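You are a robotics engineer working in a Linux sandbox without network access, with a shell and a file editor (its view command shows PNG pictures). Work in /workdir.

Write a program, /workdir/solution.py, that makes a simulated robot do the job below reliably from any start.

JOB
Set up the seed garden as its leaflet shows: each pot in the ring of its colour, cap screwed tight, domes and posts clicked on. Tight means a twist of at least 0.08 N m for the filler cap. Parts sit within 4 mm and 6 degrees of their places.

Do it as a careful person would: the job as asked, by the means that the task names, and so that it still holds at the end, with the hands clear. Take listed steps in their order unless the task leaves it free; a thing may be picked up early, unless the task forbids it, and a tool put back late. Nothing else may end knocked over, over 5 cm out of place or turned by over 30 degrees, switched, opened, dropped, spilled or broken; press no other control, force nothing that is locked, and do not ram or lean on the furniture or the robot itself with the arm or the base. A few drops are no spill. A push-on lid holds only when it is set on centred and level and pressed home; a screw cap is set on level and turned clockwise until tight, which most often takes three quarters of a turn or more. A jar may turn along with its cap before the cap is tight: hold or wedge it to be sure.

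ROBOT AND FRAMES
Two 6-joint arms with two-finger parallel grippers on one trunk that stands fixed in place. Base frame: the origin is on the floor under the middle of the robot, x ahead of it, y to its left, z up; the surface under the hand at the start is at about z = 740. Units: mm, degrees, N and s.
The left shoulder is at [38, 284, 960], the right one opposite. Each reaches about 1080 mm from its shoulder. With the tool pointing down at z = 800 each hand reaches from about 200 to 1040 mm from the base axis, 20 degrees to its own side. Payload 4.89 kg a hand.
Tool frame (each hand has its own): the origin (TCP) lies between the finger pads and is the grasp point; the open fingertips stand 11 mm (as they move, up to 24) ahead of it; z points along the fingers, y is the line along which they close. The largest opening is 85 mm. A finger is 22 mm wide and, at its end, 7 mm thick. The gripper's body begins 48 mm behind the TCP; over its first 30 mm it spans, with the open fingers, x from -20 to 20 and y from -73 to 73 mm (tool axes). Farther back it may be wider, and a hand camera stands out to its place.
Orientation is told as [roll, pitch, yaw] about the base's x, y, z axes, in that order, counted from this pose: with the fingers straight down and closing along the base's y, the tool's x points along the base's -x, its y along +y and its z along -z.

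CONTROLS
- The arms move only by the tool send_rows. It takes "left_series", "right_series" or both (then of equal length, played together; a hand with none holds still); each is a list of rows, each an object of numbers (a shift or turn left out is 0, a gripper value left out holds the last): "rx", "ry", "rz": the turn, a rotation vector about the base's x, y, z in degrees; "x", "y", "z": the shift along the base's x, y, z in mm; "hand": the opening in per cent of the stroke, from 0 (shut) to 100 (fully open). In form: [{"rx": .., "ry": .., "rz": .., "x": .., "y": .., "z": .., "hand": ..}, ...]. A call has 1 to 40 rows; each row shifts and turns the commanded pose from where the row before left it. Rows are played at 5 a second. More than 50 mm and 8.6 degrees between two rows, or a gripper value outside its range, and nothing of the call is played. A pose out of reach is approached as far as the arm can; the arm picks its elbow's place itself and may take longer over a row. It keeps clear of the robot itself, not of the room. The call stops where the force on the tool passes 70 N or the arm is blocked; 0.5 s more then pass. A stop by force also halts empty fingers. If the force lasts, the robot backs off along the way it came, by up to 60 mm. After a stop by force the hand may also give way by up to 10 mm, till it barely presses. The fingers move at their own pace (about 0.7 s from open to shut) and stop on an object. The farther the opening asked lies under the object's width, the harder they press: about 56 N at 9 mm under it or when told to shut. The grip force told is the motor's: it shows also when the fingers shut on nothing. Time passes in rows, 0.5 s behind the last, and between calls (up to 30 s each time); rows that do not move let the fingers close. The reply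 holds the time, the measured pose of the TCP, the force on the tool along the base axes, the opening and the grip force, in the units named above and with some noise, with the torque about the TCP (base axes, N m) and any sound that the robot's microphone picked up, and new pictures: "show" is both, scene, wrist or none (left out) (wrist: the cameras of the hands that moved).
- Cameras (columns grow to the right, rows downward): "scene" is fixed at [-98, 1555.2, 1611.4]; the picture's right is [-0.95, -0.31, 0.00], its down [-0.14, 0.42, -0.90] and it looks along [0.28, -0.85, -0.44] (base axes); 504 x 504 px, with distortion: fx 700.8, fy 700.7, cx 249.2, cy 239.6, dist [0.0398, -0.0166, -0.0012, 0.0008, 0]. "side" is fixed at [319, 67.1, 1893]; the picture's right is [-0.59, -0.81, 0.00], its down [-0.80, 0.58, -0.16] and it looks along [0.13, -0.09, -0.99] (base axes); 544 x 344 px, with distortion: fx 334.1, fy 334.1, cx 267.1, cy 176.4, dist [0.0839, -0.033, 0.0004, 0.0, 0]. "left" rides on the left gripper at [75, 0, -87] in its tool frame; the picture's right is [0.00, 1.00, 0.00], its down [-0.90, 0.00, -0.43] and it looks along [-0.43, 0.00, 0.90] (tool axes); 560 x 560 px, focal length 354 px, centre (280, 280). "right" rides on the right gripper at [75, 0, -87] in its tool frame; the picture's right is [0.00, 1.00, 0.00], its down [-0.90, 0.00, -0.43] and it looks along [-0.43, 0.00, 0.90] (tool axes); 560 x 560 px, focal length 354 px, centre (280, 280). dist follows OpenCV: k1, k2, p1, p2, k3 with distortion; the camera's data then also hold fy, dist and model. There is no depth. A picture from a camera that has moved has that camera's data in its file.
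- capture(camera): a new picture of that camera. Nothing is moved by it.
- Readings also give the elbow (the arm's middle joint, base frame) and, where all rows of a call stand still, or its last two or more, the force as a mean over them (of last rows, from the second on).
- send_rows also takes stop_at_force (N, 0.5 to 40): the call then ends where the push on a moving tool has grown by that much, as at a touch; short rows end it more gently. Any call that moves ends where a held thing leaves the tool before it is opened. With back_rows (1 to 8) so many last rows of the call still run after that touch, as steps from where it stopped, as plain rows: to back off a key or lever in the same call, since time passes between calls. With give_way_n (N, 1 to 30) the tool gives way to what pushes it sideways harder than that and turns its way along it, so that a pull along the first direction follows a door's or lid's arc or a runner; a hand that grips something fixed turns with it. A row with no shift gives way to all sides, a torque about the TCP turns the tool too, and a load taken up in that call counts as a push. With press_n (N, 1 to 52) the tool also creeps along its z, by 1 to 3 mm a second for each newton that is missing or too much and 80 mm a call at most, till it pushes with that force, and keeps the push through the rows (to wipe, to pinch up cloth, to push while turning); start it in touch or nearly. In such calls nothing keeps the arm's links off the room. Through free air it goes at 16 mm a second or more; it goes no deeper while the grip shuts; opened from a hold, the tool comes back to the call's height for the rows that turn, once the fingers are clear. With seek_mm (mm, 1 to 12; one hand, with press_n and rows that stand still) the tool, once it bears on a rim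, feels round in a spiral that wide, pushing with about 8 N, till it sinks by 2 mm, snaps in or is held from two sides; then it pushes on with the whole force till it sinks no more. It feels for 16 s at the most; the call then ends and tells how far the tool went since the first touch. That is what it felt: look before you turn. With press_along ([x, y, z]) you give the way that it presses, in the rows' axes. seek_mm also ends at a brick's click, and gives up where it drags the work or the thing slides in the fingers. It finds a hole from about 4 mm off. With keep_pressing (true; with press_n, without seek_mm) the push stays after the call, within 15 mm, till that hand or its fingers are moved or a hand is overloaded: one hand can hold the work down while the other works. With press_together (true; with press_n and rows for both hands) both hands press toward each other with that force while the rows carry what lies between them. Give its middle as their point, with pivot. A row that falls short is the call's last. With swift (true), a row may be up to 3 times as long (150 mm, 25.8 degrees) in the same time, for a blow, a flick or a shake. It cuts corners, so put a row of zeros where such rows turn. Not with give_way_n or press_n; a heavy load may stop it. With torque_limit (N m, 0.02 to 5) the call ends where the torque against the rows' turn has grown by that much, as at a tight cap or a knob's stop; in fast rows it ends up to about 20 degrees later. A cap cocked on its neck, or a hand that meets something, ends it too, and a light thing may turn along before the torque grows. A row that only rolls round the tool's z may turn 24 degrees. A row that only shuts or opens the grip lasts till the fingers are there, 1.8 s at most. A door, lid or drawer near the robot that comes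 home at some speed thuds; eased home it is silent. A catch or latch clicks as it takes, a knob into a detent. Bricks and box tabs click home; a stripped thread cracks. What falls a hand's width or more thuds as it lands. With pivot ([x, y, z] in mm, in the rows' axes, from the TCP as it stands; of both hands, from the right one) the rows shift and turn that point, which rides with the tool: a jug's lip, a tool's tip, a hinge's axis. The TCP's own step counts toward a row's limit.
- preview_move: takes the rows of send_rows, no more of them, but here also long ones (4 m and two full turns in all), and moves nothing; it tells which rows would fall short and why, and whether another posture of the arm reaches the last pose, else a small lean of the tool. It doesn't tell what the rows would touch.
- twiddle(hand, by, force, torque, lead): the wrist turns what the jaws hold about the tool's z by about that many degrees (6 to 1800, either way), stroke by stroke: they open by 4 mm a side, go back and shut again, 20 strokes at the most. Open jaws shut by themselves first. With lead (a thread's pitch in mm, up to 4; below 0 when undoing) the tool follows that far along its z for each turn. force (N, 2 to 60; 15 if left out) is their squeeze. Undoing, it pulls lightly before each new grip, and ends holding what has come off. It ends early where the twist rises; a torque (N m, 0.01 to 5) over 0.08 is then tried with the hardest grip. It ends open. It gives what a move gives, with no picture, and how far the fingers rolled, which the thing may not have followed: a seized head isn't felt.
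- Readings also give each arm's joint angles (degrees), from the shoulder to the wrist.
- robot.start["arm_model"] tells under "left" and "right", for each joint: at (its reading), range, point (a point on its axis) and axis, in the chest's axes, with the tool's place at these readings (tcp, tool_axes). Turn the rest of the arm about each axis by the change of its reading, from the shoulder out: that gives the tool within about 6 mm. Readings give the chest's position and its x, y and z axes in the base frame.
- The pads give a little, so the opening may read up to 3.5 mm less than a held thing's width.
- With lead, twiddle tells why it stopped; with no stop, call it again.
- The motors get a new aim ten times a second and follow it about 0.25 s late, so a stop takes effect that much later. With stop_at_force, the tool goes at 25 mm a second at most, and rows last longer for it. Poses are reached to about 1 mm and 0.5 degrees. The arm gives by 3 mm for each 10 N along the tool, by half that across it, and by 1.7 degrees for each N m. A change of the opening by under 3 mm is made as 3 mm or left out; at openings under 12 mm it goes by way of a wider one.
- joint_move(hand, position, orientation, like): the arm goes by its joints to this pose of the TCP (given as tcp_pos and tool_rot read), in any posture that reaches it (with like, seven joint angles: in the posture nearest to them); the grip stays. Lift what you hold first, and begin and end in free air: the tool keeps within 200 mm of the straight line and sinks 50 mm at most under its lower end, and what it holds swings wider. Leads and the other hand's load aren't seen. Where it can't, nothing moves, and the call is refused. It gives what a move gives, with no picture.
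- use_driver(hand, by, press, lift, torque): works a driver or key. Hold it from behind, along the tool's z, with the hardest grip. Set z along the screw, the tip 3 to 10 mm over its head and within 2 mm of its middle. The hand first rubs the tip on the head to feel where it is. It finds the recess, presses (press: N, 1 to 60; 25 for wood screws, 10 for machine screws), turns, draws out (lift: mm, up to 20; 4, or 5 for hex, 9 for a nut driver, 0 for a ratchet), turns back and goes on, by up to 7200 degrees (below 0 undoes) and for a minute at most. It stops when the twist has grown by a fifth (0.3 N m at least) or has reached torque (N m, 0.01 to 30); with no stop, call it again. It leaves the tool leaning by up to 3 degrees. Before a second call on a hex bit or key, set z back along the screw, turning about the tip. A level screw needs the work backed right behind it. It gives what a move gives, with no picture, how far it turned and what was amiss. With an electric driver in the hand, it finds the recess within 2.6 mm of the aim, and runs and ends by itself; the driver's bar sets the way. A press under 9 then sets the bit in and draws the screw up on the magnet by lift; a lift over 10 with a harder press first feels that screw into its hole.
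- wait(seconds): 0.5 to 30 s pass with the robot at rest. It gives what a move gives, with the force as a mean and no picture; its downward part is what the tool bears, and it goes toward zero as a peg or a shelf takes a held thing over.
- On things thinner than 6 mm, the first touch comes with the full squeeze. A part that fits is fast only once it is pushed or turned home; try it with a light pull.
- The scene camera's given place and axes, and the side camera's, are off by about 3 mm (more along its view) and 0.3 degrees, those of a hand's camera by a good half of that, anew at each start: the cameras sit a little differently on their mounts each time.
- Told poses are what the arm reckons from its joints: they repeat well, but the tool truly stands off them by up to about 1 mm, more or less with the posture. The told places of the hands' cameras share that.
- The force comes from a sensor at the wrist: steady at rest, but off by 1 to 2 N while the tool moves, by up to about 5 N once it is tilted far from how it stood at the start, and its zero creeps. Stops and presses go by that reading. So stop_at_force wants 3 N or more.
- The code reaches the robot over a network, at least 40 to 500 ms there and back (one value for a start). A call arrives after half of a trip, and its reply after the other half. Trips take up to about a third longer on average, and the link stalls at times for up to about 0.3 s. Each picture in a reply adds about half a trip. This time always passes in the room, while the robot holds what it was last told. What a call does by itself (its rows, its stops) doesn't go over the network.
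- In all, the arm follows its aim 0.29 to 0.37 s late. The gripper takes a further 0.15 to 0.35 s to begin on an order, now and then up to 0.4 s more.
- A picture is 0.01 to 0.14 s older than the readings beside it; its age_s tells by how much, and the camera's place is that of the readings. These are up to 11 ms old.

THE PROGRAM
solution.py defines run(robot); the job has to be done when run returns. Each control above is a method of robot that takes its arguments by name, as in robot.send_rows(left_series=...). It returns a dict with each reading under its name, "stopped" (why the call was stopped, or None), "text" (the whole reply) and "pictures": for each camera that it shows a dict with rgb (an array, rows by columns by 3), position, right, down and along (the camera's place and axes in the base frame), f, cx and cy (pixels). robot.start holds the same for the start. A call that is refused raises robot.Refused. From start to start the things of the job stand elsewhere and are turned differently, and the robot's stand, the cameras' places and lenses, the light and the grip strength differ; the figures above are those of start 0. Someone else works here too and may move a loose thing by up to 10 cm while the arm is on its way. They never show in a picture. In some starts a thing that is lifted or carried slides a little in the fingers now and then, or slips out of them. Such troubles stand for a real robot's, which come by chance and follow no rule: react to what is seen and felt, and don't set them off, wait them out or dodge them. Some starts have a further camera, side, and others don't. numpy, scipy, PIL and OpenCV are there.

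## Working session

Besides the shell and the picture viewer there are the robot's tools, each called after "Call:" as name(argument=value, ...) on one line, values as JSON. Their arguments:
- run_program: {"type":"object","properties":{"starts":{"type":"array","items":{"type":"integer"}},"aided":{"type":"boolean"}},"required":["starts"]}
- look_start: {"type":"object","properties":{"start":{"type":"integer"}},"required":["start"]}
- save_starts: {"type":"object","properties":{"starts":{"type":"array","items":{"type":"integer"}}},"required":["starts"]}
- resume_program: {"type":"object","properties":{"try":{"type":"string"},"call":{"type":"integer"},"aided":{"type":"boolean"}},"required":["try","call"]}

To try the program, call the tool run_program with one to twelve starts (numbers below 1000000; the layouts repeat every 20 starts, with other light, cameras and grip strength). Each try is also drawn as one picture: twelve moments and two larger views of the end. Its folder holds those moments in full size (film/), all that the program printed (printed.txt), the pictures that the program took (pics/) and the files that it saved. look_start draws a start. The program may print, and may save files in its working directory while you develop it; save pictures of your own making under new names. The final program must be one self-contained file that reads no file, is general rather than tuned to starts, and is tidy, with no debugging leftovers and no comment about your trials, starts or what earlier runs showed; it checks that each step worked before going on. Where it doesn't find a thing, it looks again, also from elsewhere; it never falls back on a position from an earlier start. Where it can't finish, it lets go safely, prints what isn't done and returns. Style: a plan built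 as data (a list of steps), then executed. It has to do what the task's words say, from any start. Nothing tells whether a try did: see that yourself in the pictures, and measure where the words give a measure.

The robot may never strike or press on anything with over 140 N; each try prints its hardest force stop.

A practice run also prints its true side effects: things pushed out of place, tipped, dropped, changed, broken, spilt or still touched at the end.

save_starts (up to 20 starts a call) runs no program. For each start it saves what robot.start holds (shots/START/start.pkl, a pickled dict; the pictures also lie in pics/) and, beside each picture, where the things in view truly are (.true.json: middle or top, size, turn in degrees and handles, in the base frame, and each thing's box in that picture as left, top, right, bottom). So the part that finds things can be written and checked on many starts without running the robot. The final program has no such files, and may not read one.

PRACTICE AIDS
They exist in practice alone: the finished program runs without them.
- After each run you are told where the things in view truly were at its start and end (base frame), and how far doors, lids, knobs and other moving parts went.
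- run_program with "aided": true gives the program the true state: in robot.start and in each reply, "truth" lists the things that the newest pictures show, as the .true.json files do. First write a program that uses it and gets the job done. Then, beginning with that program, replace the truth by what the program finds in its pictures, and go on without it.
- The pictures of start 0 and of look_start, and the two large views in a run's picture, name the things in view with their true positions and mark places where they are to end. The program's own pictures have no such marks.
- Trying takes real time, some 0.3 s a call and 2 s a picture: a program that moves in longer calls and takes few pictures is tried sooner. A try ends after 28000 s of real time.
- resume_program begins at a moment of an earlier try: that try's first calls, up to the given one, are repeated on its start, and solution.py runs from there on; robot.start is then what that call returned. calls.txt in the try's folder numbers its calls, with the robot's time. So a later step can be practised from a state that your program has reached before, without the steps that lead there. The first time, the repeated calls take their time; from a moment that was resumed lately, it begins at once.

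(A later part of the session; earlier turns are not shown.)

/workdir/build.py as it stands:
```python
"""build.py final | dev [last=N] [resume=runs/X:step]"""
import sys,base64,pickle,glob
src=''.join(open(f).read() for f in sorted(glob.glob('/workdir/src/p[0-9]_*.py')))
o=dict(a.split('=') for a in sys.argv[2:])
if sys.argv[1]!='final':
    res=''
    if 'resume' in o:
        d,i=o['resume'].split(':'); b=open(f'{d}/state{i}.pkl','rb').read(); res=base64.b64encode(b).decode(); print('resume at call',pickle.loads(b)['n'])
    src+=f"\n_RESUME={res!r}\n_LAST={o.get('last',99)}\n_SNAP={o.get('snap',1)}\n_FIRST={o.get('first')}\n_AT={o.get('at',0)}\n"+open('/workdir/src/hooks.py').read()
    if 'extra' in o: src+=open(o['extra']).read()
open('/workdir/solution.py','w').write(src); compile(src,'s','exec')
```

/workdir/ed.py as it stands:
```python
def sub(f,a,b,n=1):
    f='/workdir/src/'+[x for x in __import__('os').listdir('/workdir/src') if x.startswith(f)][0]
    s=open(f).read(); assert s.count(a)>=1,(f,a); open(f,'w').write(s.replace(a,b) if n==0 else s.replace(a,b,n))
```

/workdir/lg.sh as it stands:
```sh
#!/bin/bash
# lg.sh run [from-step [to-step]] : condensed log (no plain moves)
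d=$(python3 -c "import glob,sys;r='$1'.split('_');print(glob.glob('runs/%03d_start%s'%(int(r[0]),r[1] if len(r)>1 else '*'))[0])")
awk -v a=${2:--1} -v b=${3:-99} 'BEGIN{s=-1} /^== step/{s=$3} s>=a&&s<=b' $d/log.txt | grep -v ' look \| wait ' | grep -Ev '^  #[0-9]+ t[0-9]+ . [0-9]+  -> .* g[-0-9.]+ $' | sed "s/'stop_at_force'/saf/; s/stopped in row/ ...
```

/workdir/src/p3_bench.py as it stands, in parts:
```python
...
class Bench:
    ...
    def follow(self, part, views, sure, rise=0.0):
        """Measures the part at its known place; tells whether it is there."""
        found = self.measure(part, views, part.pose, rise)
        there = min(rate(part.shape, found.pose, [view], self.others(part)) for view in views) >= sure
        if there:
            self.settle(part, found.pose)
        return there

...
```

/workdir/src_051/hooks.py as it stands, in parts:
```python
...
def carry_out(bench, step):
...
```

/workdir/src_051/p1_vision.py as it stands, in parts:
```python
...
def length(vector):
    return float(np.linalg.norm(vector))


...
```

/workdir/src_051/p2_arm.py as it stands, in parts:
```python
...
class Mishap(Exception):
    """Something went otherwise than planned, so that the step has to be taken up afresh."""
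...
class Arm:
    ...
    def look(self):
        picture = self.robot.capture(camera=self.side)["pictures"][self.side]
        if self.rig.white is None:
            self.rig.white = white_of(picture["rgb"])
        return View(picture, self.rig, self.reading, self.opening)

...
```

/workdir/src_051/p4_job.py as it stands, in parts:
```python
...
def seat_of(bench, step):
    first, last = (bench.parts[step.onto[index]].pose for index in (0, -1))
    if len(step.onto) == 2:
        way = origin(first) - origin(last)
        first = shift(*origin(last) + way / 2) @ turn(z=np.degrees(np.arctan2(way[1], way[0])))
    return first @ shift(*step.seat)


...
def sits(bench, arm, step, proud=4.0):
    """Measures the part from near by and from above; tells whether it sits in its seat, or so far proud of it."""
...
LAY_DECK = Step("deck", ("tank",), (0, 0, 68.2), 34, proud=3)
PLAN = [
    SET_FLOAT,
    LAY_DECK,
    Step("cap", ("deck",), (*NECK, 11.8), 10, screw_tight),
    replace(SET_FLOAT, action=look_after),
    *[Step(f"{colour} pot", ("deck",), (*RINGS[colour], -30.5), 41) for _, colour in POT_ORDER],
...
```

```bash
cd /workdir && cp -r src src_060 && cat > /tmp/e.py <<'EOF'
import sys; sys.path.insert(0,'/workdir')
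from ed import sub
sub('p1', '''        balanced = np.minimum(picture["rgb"] * (rig.white.max() / rig.white / 255), 1)
        self.rgb = cv2.GaussianBlur(balanced.astype(np.float32), (0, 0), 0.7)
        self.maps = {}
''', '''        raw = picture["rgb"] / 255
        balanced = raw * (rig.white.max() / rig.white)
        # For hues the highlights are cut off at white; for edges they keep some of their contrast.
        self.hues, self.rgb = (cv2.GaussianBlur(np.minimum(balanced, ceiling).astype(np.float32), (0, 0), 0.7)
                               for ceiling in (1, 0.4 + 0.6 * raw))
        self.maps = {}
''')
sub('p1', 'cv2.split(cv2.cvtColor(self.rgb, cv2.COLOR_RGB2HSV))', 'cv2.split(cv2.cvtColor(self.hues, cv2.COLOR_RGB2HSV))')
sub('p4', '''    part.pose, part.fitted, part.lost = found.pose, False, found.score < 0.8 * part.kind.sure
    if part.lost or length(miss[:2]) > 4 or not -6 < miss[2] < proud or length(askew[:2]) > 1.5 or abs(askew[2]) > 3:
        return False
''', '''    part.pose, part.fitted, part.lost = found.pose, False, found.score < min(0.8 * part.kind.sure, 0.53)
    in_place = length(miss[:2]) < 4 and -6 < miss[2] < min(proud, step.proud)
    if part.lost or not in_place or length(askew[:2]) > 2.5 or abs(askew[2]) > 3:
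        return False
''')
sub('p4', 'astray = not (at_seat and sits(bench, arm, step, min(step.proud, 6)))', 'astray = not (at_seat and sits(bench, arm, step, proud=6))')
EOF
python3 /tmp/e.py && diff -r src_060 src; cat runs/052_start714/printed.txt; sed -n 100,112p runs/052_start714/calls.txt; cat x_slip.py | head -30
```

```text
diff -r src_060/p1_vision.py src/p1_vision.py
392,393c392,396
<         balanced = np.minimum(picture["rgb"] * (rig.white.max() / rig.white / 255), 1)
<         self.rgb = cv2.GaussianBlur(balanced.astype(np.float32), (0, 0), 0.7)
---
>         raw = picture["rgb"] / 255
>         balanced = raw * (rig.white.max() / rig.white)
>         # For hues the highlights are cut off at white; for edges they keep some of their contrast.
>         self.hues, self.rgb = (cv2.GaussianBlur(np.minimum(balanced, ceiling).astype(np.float32), (0, 0), 0.7)
>                                for ceiling in (1, 0.4 + 0.6 * raw))
431c434
<                 hue, saturation, value = cv2.split(cv2.cvtColor(self.rgb, cv2.COLOR_RGB2HSV))
---
>                 hue, saturation, value = cv2.split(cv2.cvtColor(self.hues, cv2.COLOR_RGB2HSV))
diff -r src_060/p4_job.py src/p4_job.py
168,169c168,170
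<     part.pose, part.fitted, part.lost = found.pose, False, found.score < 0.8 * part.kind.sure
<     if part.lost or length(miss[:2]) > 4 or not -6 < miss[2] < proud or length(askew[:2]) > 1.5 or abs(askew[2]) > 3:
---
>     part.pose, part.fitted, part.lost = found.pose, False, found.score < min(0.8 * part.kind.sure, 0.53)
>     in_place = length(miss[:2]) < 4 and -6 < miss[2] < min(proud, step.proud)
>     if part.lost or not in_place or length(askew[:2]) > 2.5 or abs(askew[2]) > 3:
181c182
<     astray = not (at_seat and sits(bench, arm, step, min(step.proud, 6)))
---
>     astray = not (at_seat and sits(bench, arm, step, proud=6))
Taking it up again: the deck is nowhere to be seen
Taking it up again: the deck is nowhere to be seen
Taking it up again: the deck is nowhere to be seen
Taking it up again: the deck is nowhere to be seen
Taking it up again: the deck is nowhere to be seen
Taking it up again: the deck is nowhere to be seen
Taking it up again: the deck is nowhere to be seen
Taking it up again: the deck is nowhere to be seen
Taking it up again: the deck is nowhere to be seen
Taking it up again: the deck is nowhere to be seen
Taking it up again: the deck is nowhere to be seen
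Taking it up again: the deck is nowhere to be seen
Not done: cap, float, orange pot, yellow pot, purple pot, green pot, sponge 1, sponge 2, sponge 3, sponge 4, dome 1, dome 2, dome 3, dome 4, post 1, post 2, lamp bar
100 194.6 s send_rows
101 197.2 s send_rows
102 198.5 s wait
103 199.8 s wait
104 201.1 s wait
105 203.8 s send_rows
106 206.1 s send_rows
107 207.8 s send_rows
108 208.1 s capture
109 208.8 s capture
110 209.2 s preview_move
111 212.1 s send_rows
112 212.4 s capture

_DROP = {"float", "cap", "orange pot", "purple pot", "green pot", "sponge 2", "sponge 3", "dome 1", "dome 3", "post 1"}
_fe0 = Bench.fetch
def _fe(self, part):
    arm = _fe0(self, part)
    if part.name in _DROP:
        _DROP.discard(part.name)
        rng = _S.setdefault("rng", np.random.default_rng(int(abs(self.robot.start["left_tcp_pos"][0] * 10))))
        h, l = rng.uniform(35, 85), rng.uniform(1, 6)
        arm.move(leaning(above(arm.aim, h), l))
        arm.load = None; part.lost = True
        arm.set_opening(part.kind.width + 25)
        arm.move(above(arm.aim, 60))
        arm.look()
        _log("DROPPED", part.name, round(h), round(l), _tr(part, pose=part.home))
        raise Mishap("practice drop")
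    return arm
Bench.fetch = _fe
def persist(bench, action, *arguments):
    if arguments and not all(bench.parts[n].fitted for n in arguments[0].onto): return True
    for _ in range(5):
        try:
            action(bench, *arguments); return True
        except (Mishap, bench.robot.Refused) as mishap:
            if "practice" not in str(mishap): print(mishap)
    _log("FAILED"); print("FAILED", arguments and arguments[0].part)
    bench.clear_away()
    return True
```

```bash
cd /workdir && cat > x_jolt.py <<'EOF'

_in2 = PLAN[2].inner
def _first(bench, step):
    PLAN[2].inner = _in2
    part, deck, arm = bench.parts["cap"], bench.parts["deck"], bench.working
    part.seat = part.pose = seat_of(bench, step); part.fitted = part.lost = True; part.width = 34
    part.shape = replace(part.kind.shape, tint=None)
    bench.follow(deck, [arm.look()], 0.6)
    carry_out(bench, LAY_DECK)
    raise Mishap("the cap is not surely tight")
PLAN[2].inner = _first
EOF
python3 build.py dev snap=0 last=4 resume=runs/060_start714:2 at=107 extra=x_jolt.py
```

```text
resume at call 82
```

Call:
resume_program(try="052_start714", call=107, aided=true)

```text
start 714: the program ran to its end; ended at 521 s after 168 calls; force stops 0; side effects: none; picture: runs/061_start714/film.png
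truly, at the start (base frame, mm): garden tank middle [533.0, 29.0, 787.0], turned -89.0 degrees; level float middle [585.0, 257.0, 790.0], turned -89.0 degrees; grow deck middle [469.0, 373.0, 765.0], turned 1.0 degrees; green net pot middle [513.0, -207.0, 780.0], turned -89.0 degrees; seed sponge middle [362.0, -278.0, 783.0], turned -89.0 degrees; purple net pot middle [361.0, -208.0, 780.0], turned -89.0 degrees; seed sponge middle [438.0, -277.0, 783.0], turned -89.0 degrees; yellow net pot middle [589.0, -206.0, 780.0], turned -89.0 degrees; seed sponge middle [514.0, -277.0, 783.0], turned -89.0 degrees; orange net pot middle [437.0, -207.0, 780.0], turned -89.0 degrees; seed sponge middle [590.0, -276.0, 783.0], turned -89.0 degrees; lamp bar middle [383.0, 27.0, 757.0], turned -89.0 degrees; filler cap middle [365.0, 255.0, 758.0], turned -89.0 degrees; sprouting dome middle [363.0, -348.0, 765.0], turned -89.0 degrees; sprouting dome middle [439.0, -347.0, 765.0], turned -89.0 degrees; sprouting dome middle [515.0, -347.0, 765.0], turned -89.0 degrees
truly, at the end (base frame, mm): garden tank middle [539.0, 33.0, 787.0], turned -98.0 degrees; level float middle [581.0, 93.0, 812.0], turned -54.0 degrees; grow deck middle [540.0, 34.0, 833.0], turned -97.0 degrees; green net pot middle [513.0, -207.0, 780.0], turned -89.0 degrees; seed sponge middle [362.0, -278.0, 783.0], turned -89.0 degrees; purple net pot middle [361.0, -208.0, 780.0], turned -89.0 degrees; seed sponge middle [438.0, -277.0, 783.0], turned -89.0 degrees; yellow net pot middle [589.0, -206.0, 780.0], turned -89.0 degrees; seed sponge middle [514.0, -277.0, 783.0], turned -89.0 degrees; orange net pot middle [508.0, -62.0, 817.0], turned -97.0 degrees; seed sponge middle [590.0, -276.0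, 783.0], turned -89.0 degrees; lamp bar middle [383.0, 27.0, 757.0], turned -89.0 degrees; filler cap middle [565.0, -36.0, 837.0], turned 47.0 degrees; sprouting dome middle [363.0, -348.0, 765.0], turned -89.0 degrees; sprouting dome middle [439.0, -347.0, 765.0], turned -89.0 degrees; sprouting dome middle [515.0, -347.0, 765.0], turned -89.0 degrees
Taking it up again: the tank is not where it was
```

```bash
cd /workdir && W=210 ./lg.sh 61_714 | cut -c1-200 | head -120
```

```text
== step 2 cap -> deck  (call 107, real 23s)
     follow deck [108] 0.18 [533.3 35.2 818.5] h-92.4 l0.0 d[-0.6 7.8 0.0]  TRUE[13 -2 7] tilt3
== again deck
     follow deck [112] 0.35 [543.0 33.6 818.5] h-97.8 l0.0 d[9.4 6.3 0.0]  TRUE[3 -1 7] tilt3
     sits deck [112, 109] 0.32 [545.4 34.6 822.0] h-96.5 l2.7 d[11.8 7.2 3.5]  TRUE[1 -2 4] tilt3
     search deck #115 z750 3.5s 0.18 [649 97 750]; 0.15 [553 138 750]
     search deck #115 z740 3.5s 0.15 [559 141 740]; 0.11 [628 104 740]
     search deck #115 z823 3.7s 0.71 [547 34 824]; 0.25 [486 19 823]
     fit deck [115] 0.91 [547.5 33.8 824.1] h-100.3 l3.0 d[0.4 -0.1 0.5] 
     fit deck [115] 0.25 [485.9 18.6 821.1] h9.8 l0.8 d[0.3 -0.6 -2.0] 
     fit deck [115] 0.91 [547.6 33.8 824.1] h-100.3 l3.0 d[-8.2 -0.6 0.3] 
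     fit deck [115] 0.23 [559.0 -6.2 821.8] h-164.6 l1.3 d[0.3 -0.5 -1.5] 
     fit deck [115] 0.24 [537.8 -18.4 824.8] h79.7 l1.6 d[-0.1 -0.9 0.5] 
     fit deck [115] 0.18 [557.6 39.5 823.4] h-82.6 l0.5 d[-0.4 -0.4 -0.0] 
     fit deck [115] 0.18 [570.7 19.9 823.3] h-115.5 l2.4 d[-0.8 -2.2 -0.2] 
     fit deck [115] 0.18 [555.0 76.7 826.7] h79.7 l1.6 d[0.1 -0.5 3.0] 
     hold lean 0 [] hand tilt 3 yaw -100 room 14
  #117 t235 l 15 [32.0] -> [576.2 27.6 981.2] [2.5 1.1 -100.3] F[-0.0 0.5 -0.7] T[-0.080 -0.030 -0.010] w31.6 g0.1 
     follow deck [118] 0.91 [547.8 33.3 824.1] h-100.2 l3.0 d[0.2 -0.4 0.0]  TRUE[-1 -0 1] tilt3
  #120 t242 l 18 {saf: 6} -> [576.1 27.6 900.0] [3.1 1.4 -100.3] F[0.5 0.7 -0.6] T[-0.090 0.040 0.010] w31.6 g0.1 
     follow deck [118, 121] 0.88 [547.6 33.4 824.1] h-100.2 l3.0 d[-0.1 0.1 0.0]  TRUE[-1 -0 1] tilt3
  #122 t246 l 11 {saf: 6} -> [576.0 27.7 863.4] [3.1 1.4 -100.3] F[0.1 0.4 -0.2] T[-0.050 -0.010 0.000] w31.6 g0.0 
  #123 t248 l 3 [0.0] -> [575.9 27.6 863.5] [3.1 1.4 -100.3] F[0.1 0.3 0.1] T[-0.020 0.060 0.030] w12.0 g57.9 
     follow tank [127] 0.29 [524.7 34.1 750.3] h-97.0 l0.0 d[-8.8 6.7 0.0]  TRUE[14 -1 -1] tilt0
     search tank #130 z750 5.3s 0.81 [539 33 750]; 0.81 [540 33 750]
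  MISHAP the tank is not where it was
== step 2 cap -> deck  (call 130, real 104s)
== again deck
     follow tank [134] 0.75 [539.1 31.9 750.3] h-97.7 l0.0 d[-0.4 -0.6 0.0]  TRUE[-0 1 -1] tilt0
     load deck [134] 0.75 [549.1 -60.3 1001.4] h-7.6 l0.4 d[-0.0 0.8 -0.4] in hand [-0.2 -30.1 37.3] [0.3 -0.2 0.0] TRUE[-1 0 1] tilt0
     load deck [137] 0.87 [539.0 32.2 873.8] h-97.2 l0.3 d[-0.0 0.1 -0.1] in hand [-0.2 -30.1 37.3] [0.3 -0.5 -0.1] TRUE[-1 -0 1] tilt0
  #140 t278 l 25 {saf: 5} -> [568.6 27.9 855.8] [0.4 0.3 -97.8] F[-0.3 0.4 -1.1] T[-0.150 0.050 -0.060] w12.0 g57.6 row 23: TOUCH
  #141 t279 l 3 [22.0] -> [568.9 27.9 855.7] [0.3 0.3 -97.8] F[-0.2 0.6 -0.6] T[-0.070 -0.020 -0.010] w22.0 g0.0 
     sits deck [146, 143] 0.96 [539.3 32.0 818.2] h-97.7 l0.3 d[0.3 0.2 -0.2]  TRUE[-0 -0 0] tilt0
     sits deck [146] 0.99 [539.7 31.7 818.5] h-97.8 l0.0 d[0.6 -0.1 0.0]  TRUE[-1 0 0] tilt0
     follow deck [150] 0.98 [539.9 31.8 818.5] h-97.8 l0.0 d[0.2 0.1 0.0]  TRUE[-1 0 0] tilt0
     sits cap [150, 147] 0.88 [564.3 -38.3 833.5] h-97.8 l0.0 d[-0.2 -0.1 3.3]  TRUE[-0 0 -0] tilt0
     sits cap [150] 0.72 [564.2 -39.2 830.3] h-97.8 l0.0 d[-0.3 -1.0 0.0]  TRUE[-0 1 3] tilt0
  #152 t296 l 24 [54.0] -> [564.7 -38.7 976.2] [-0.1 0.2 67.4] F[-0.2 0.5 -0.8] T[-0.090 -0.030 0.000] w54.0 g0.0 
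     follow cap [153] 0.74 [564.6 -36.9 830.3] h-97.8 l0.0 d[0.3 2.3 0.0]  TRUE[-1 -1 3] tilt0
  #155 t303 l 19 {saf: 6} -> [565.2 -36.1 887.7] [0.0 -0.2 67.3] F[-0.3 0.0 -0.2] T[-0.010 -0.070 0.000] w54.0 g0.1 
     follow cap [153, 156] 0.67 [564.6 -36.5 830.3] h-97.8 l0.0 d[0.0 0.4 0.0]  TRUE[-1 -1 3] tilt0
  #157 t307 l 10 {saf: 6} -> [564.5 -35.9 856.9] [-0.1 -0.2 67.3] F[-0.4 0.6 -0.2] T[-0.080 -0.070 0.000] w54.0 g0.0 
  #158 t309 l 3 [22.0] -> [564.5 -35.9 857.2] [-0.1 -0.2 67.3] F[-0.5 0.8 0.1] T[-0.110 -0.090 0.000] w34.0 g57.8 
  #162 t321 l 37 {'press_n': 5, 'press_along': [0, 0, -1], 'torque_limit': 0.085} -> [564.8 -37.3 855.9] [0.0 -0.4 -80.6] F[-0.5 -2.9 6.1] T[-0.010 0.000 0.000] w34.0 g57.8 
  #163 t323 l 3 [44.0] -> [564.8 -37.4 855.9] [0.0 -0.4 -80.6] F[-0.2 0.4 -0.2] T[-0.070 -0.080 -0.030] w43.5 g0.0 
     follow deck [166] 0.93 [539.9 34.6 818.5] h-97.6 l0.0 d[0.0 2.8 0.0]  TRUE[-1 0 0] tilt0
  #168 t335 l 6 {saf: 6} -> [564.3 -35.1 858.2] [0.3 0.1 82.1] F[-0.4 0.3 -0.3] T[-0.040 -0.080 0.000] w43.5 g0.0 
  #169 t337 l 3 [22.0] -> [564.3 -35.2 858.4] [0.3 0.1 82.1] F[-0.2 0.3 0.0] T[-0.070 -0.050 0.000] w33.6 g57.7 
  #173 t351 l 40 {'press_n': 10, 'press_along': [0, 0, -1], 'torque_limit': 0.085} -> [563.8 -35.5 856.9] [0.4 0.2 -77.7] F[-2.4 2.7 10.7] T[-0.100 0.050 0.030] w33.6 g57.9 
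  #174 t353 l 3 [44.0] -> [563.8 -35.4 857.0] [0.4 0.2 -77.7] F[-0.3 0.9 -0.3] T[-0.150 -0.080 0.010] w44.0 g0.0 
     follow deck [177] 0.89 [539.4 34.6 818.5] h-97.6 l0.0 d[-0.5 -0.0 0.0]  TRUE[-0 0 0] tilt0
  #179 t364 l 6 {saf: 6} -> [564.2 -35.3 857.9] [-0.2 0.1 82.1] F[-0.4 0.6 0.0] T[-0.070 -0.090 0.010] w44.0 g0.0 
  #180 t366 l 3 [22.0] -> [564.3 -35.3 858.0] [-0.2 0.1 82.1] F[-0.3 0.7 0.1] T[-0.080 -0.080 0.000] w33.2 g57.3 
  #184 t379 l 40 {'press_n': 10, 'press_along': [0, 0, -1], 'torque_limit': 0.085} -> [564.5 -35.2 856.4] [-0.2 0.0 -77.9] F[-2.6 2.7 10.7] T[-0.090 0.010 0.010] w33.2 g57.5 
  #185 t381 l 3 [44.0] -> [564.4 -35.1 856.5] [-0.2 0.0 -77.9] F[-0.1 0.9 -0.2] T[-0.140 -0.020 -0.010] w44.0 g0.2 
     follow deck [188] 0.78 [539.6 34.2 818.5] h-97.6 l0.0 d[0.3 -0.4 0.0]  TRUE[-1 1 0] tilt0
  #190 t392 l 5 {saf: 6} -> [564.3 -35.3 858.8] [-0.1 0.0 81.8] F[-0.4 0.6 -0.5] T[-0.090 -0.110 0.000] w44.0 g0.1 
  #191 t395 l 3 [22.0] -> [564.3 -35.4 859.0] [-0.1 0.0 81.8] F[-0.4 0.5 -0.2] T[-0.100 -0.090 0.010] w33.6 g57.4 
  #195 t402 l 40 {'press_n': 10, 'press_along': [0, 0, -1], 'torque_limit': 0.085} -> [564.7 -35.7 858.7] [0.0 -0.1 45.3] F[-0.3 0.5 0.2] T[-0.080 -0.080 -0.050] w33.6 g58.0 row 10: the torque grew by
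  #196 t403 l 2 {'press_n': 12, 'press_along': [0, 0, -1], 'keep_pressing': True} -> [564.7 -35.7 858.6] [0.0 -0.1 44.0] F[-3.7 3.2 17.3] T[0.040 0.120 0.120] w33.6 g57.5 
  #200 t408 l 2 {'press_n': 12, 'press_along': [0, 0, -1], 'keep_pressing': True} -> [564.8 -35.7 858.6] [0.0 -0.1 42.6] F[-2.5 2.3 11.2] T[-0.030 0.040 0.100] w33.6 g57.3 
  #204 t413 l 2 {'press_n': 12, 'press_along': [0, 0, -1], 'keep_pressing': True} -> [565.0 -35.9 858.7] [0.0 -0.1 41.3] F[-2.6 2.4 10.8] T[-0.050 0.030 0.110] w33.6 g57.8 
  #208 t418 l 2 {'press_n': 12, 'press_along': [0, 0, -1], 'keep_pressing': True} -> [565.0 -35.9 858.7] [0.0 -0.2 39.9] F[-3.0 2.6 12.7] T[-0.030 0.050 0.110] w33.6 g57.8 
  #212 t424 l 2 {'press_n': 12, 'press_along': [0, 0, -1], 'keep_pressing': True} -> [565.1 -36.0 858.7] [0.0 -0.2 38.3] F[-2.8 2.3 13.2] T[0.030 0.080 0.130] w33.6 g57.7 
  #216 t430 l 7 {'press_n': 3, 'press_along': [0, 0, -1]} -> [565.1 -36.0 858.7] [0.0 -0.2 38.3] F[-0.8 0.8 4.0] T[-0.040 -0.020 0.090] w33.6 g57.8 
  #217 t432 l 3 [44.0] -> [565.0 -36.3 857.3] [0.0 -0.2 37.7] F[-0.3 0.3 0.4] T[-0.040 -0.080 0.000] w44.0 g0.1 
== again deck
     follow deck [222] 0.91 [539.9 33.3 818.5] h-97.2 l0.0 d[1.0 -1.1 0.0]  TRUE[-1 1 0] tilt0
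     sits deck [222, 219] 0.86 [540.1 33.7 817.6] h-97.2 l0.2 d[0.1 0.4 -0.9]  TRUE[-1 0 1] tilt0
     sits deck [222] 0.91 [539.9 33.3 818.5] h-97.2 l0.0 d[0.0 0.0 0.0]  TRUE[-1 1 0] tilt0
     sits deck [226, 223] 0.91 [540.2 33.5 817.9] h-97.2 l0.2 d[0.3 0.2 -0.6]  TRUE[-1 0 1] tilt0
     sits deck [226] 0.91 [540.5 33.6 818.5] h-97.2 l0.0 d[0.6 0.3 0.0]  TRUE[-2 0 0] tilt0
     follow deck [230] 0.95 [540.2 33.5 818.5] h-97.3 l0.0 d[-0.3 -0.1 0.0]  TRUE[-1 1 0] tilt0
     sits cap [230, 227] 0.70 [565.3 -36.4 830.7] h-97.3 l0.0 d[-0.2 -0.1 0.5]  TRUE[-0 0 -1] tilt0
     sits cap [230] 0.68 [565.0 -36.7 830.3] h-97.3 l0.0 d[-0.5 -0.4 0.0]  TRUE[-0 1 -1] tilt0
== step 3 float -> tank  (call 230, real 520s)
     follow deck [234] 0.98 [540.0 33.6 818.5] h-97.3 l0.0 d[-0.2 0.1 0.0]  TRUE[-1 0 0] tilt0
     sits float [234, 231] 0.78 [582.1 94.2 770.5] h-97.1 l0.0 d[0.8 -0.4 -2.0]  TRUE[-1 -1 1] tilt0
     sits float [234] 0.74 [581.3 93.4 772.6] h-97.1 l0.0 d[0.0 -1.2 0.0]  TRUE[-0 -0 -1] tilt0
== step 4 orange pot -> deck  (call 234, real 524s)
     fit deck [250] 0.99 [540.6 35.5 817.8] h-97.1 l0.0 d[0.6 1.9 -0.6] 
     rig [238, 241, 244, 247, 250] 0.99 [539.8 33.8 818.8] h-97.3 l0.0 d[-0.8 -1.6 1.0] mount [-1.46 1.96 -0.52][0.01 0.12 0.19] skew [-0.07 -0.07 0.00] TRUE[-1 0 -0] tilt0
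  #252 t481 r 14 [61.4] -> [434.7 -206.9 936.9] [0.0 0.1 -0.1] F[-0.2 -1.0 -0.0] T[0.100 -0.020 0.020] w61.2 g0.0 
     follow orange pot [253] 0.77 [437.9 -207.5 750.3] h-0.0 l0.0 d[2.6 -1.1 0.0]  TRUE[-1 1 0] tilt0
  #255 t489 r 18 {saf: 6} -> [437.8 -207.5 851.7] [0.0 0.2 -0.1] F[0.0 -0.9 0.2] T[0.120 0.000 0.000] w61.2 g0.1 
     follow orange pot [253, 256] 0.73 [437.8 -207.6 750.3] h-0.0 l0.0 d[-0.0 -0.0 0.0]  TRUE[-1 1 0] tilt0
  #257 t493 r 10 {saf: 6} -> [437.6 -207.4 817.2] [0.0 0.2 -0.1] F[0.3 -0.6 0.5] T[0.090 0.040 0.010] w61.2 g0.1 
  #258 t496 r 3 [36.4] -> [437.6 -207.4 817.4] [0.0 0.1 -0.1] F[0.1 -0.6 0.5] T[0.100 0.000 0.010] w42.0 g33.9 
     follow deck [262] 1.00 [540.0 34.1 818.5] h-97.3 l0.0 d[0.2 0.3 0.0]  TRUE[-1 -0 0] tilt0
     load orange pot [262] 0.68 [546.3 -65.3 870.2] h-7.2 l1.1 d[0.1 -0.2 -0.6] in hand [-0.2 -0.2 66.2] [0.0 -0.8 -0.0] TRUE[0 0 -1] tilt0
  #265 t505 r 5 {saf: 6} -> [508.2 -61.8 917.9] [0.3 0.8 -7.2] F[0.3 -0.7 0.3] T[0.100 0.040 0.020] w42.0 g33.9 
     load orange pot [266] 0.72 [507.4 -61.5 851.4] h-7.2 l0.3 d[0.1 0.1 -0.1] in hand [-0.0 -0.1 66.1] [-0.0 -0.8 -0.0] TRUE[1 -0 -1] tilt1
  #269 t513 r 28 {saf: 5} -> [508.9 -61.2 854.7] [0.3 0.8 -7.2] F[-0.1 -0.3 1.3] T[0.060 -0.010 0.020] w42.0 g34.0 row 25: TOUCH
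  #270 t515 r 3 [51.4] -> [508.9 -61.3 854.7] [0.3 0.8 -7.2] F[-0.1 -0.6 0.7] T[0.050 0.010 0.020] w51.9 g0.0 
     follow deck [275] 0.96 [540.1 33.8 818.5] h-97.3 l0.0 d[0.1 -0.3 0.0]  TRUE[-0 0 0] tilt0
     sits orange pot [275, 272] 0.83 [508.7 -60.9 786.2] h-97.3 l0.0 d[0.9 0.9 -1.7]  TRUE[-1 -1 1] tilt0
     sits orange pot [275] 0.90 [508.3 -61.0 788.0] h-97.3 l0.0 d[0.6 0.9 0.0]  TRUE[-0 -1 -1] tilt0
== end real 614s
```

```bash
cd /workdir && python3 build.py final && cp solution.py final_062.py && cp -r src src_062 && awk 'length>120' solution.py | wc -l; wc -l solution.py; (python3 -m pyflakes solution.py || true); grep -n "_LOG\|truth\|open(\|pickle" solution.py
```

```text
0
1641 solution.py
python3.13: No module named pyflakes
```

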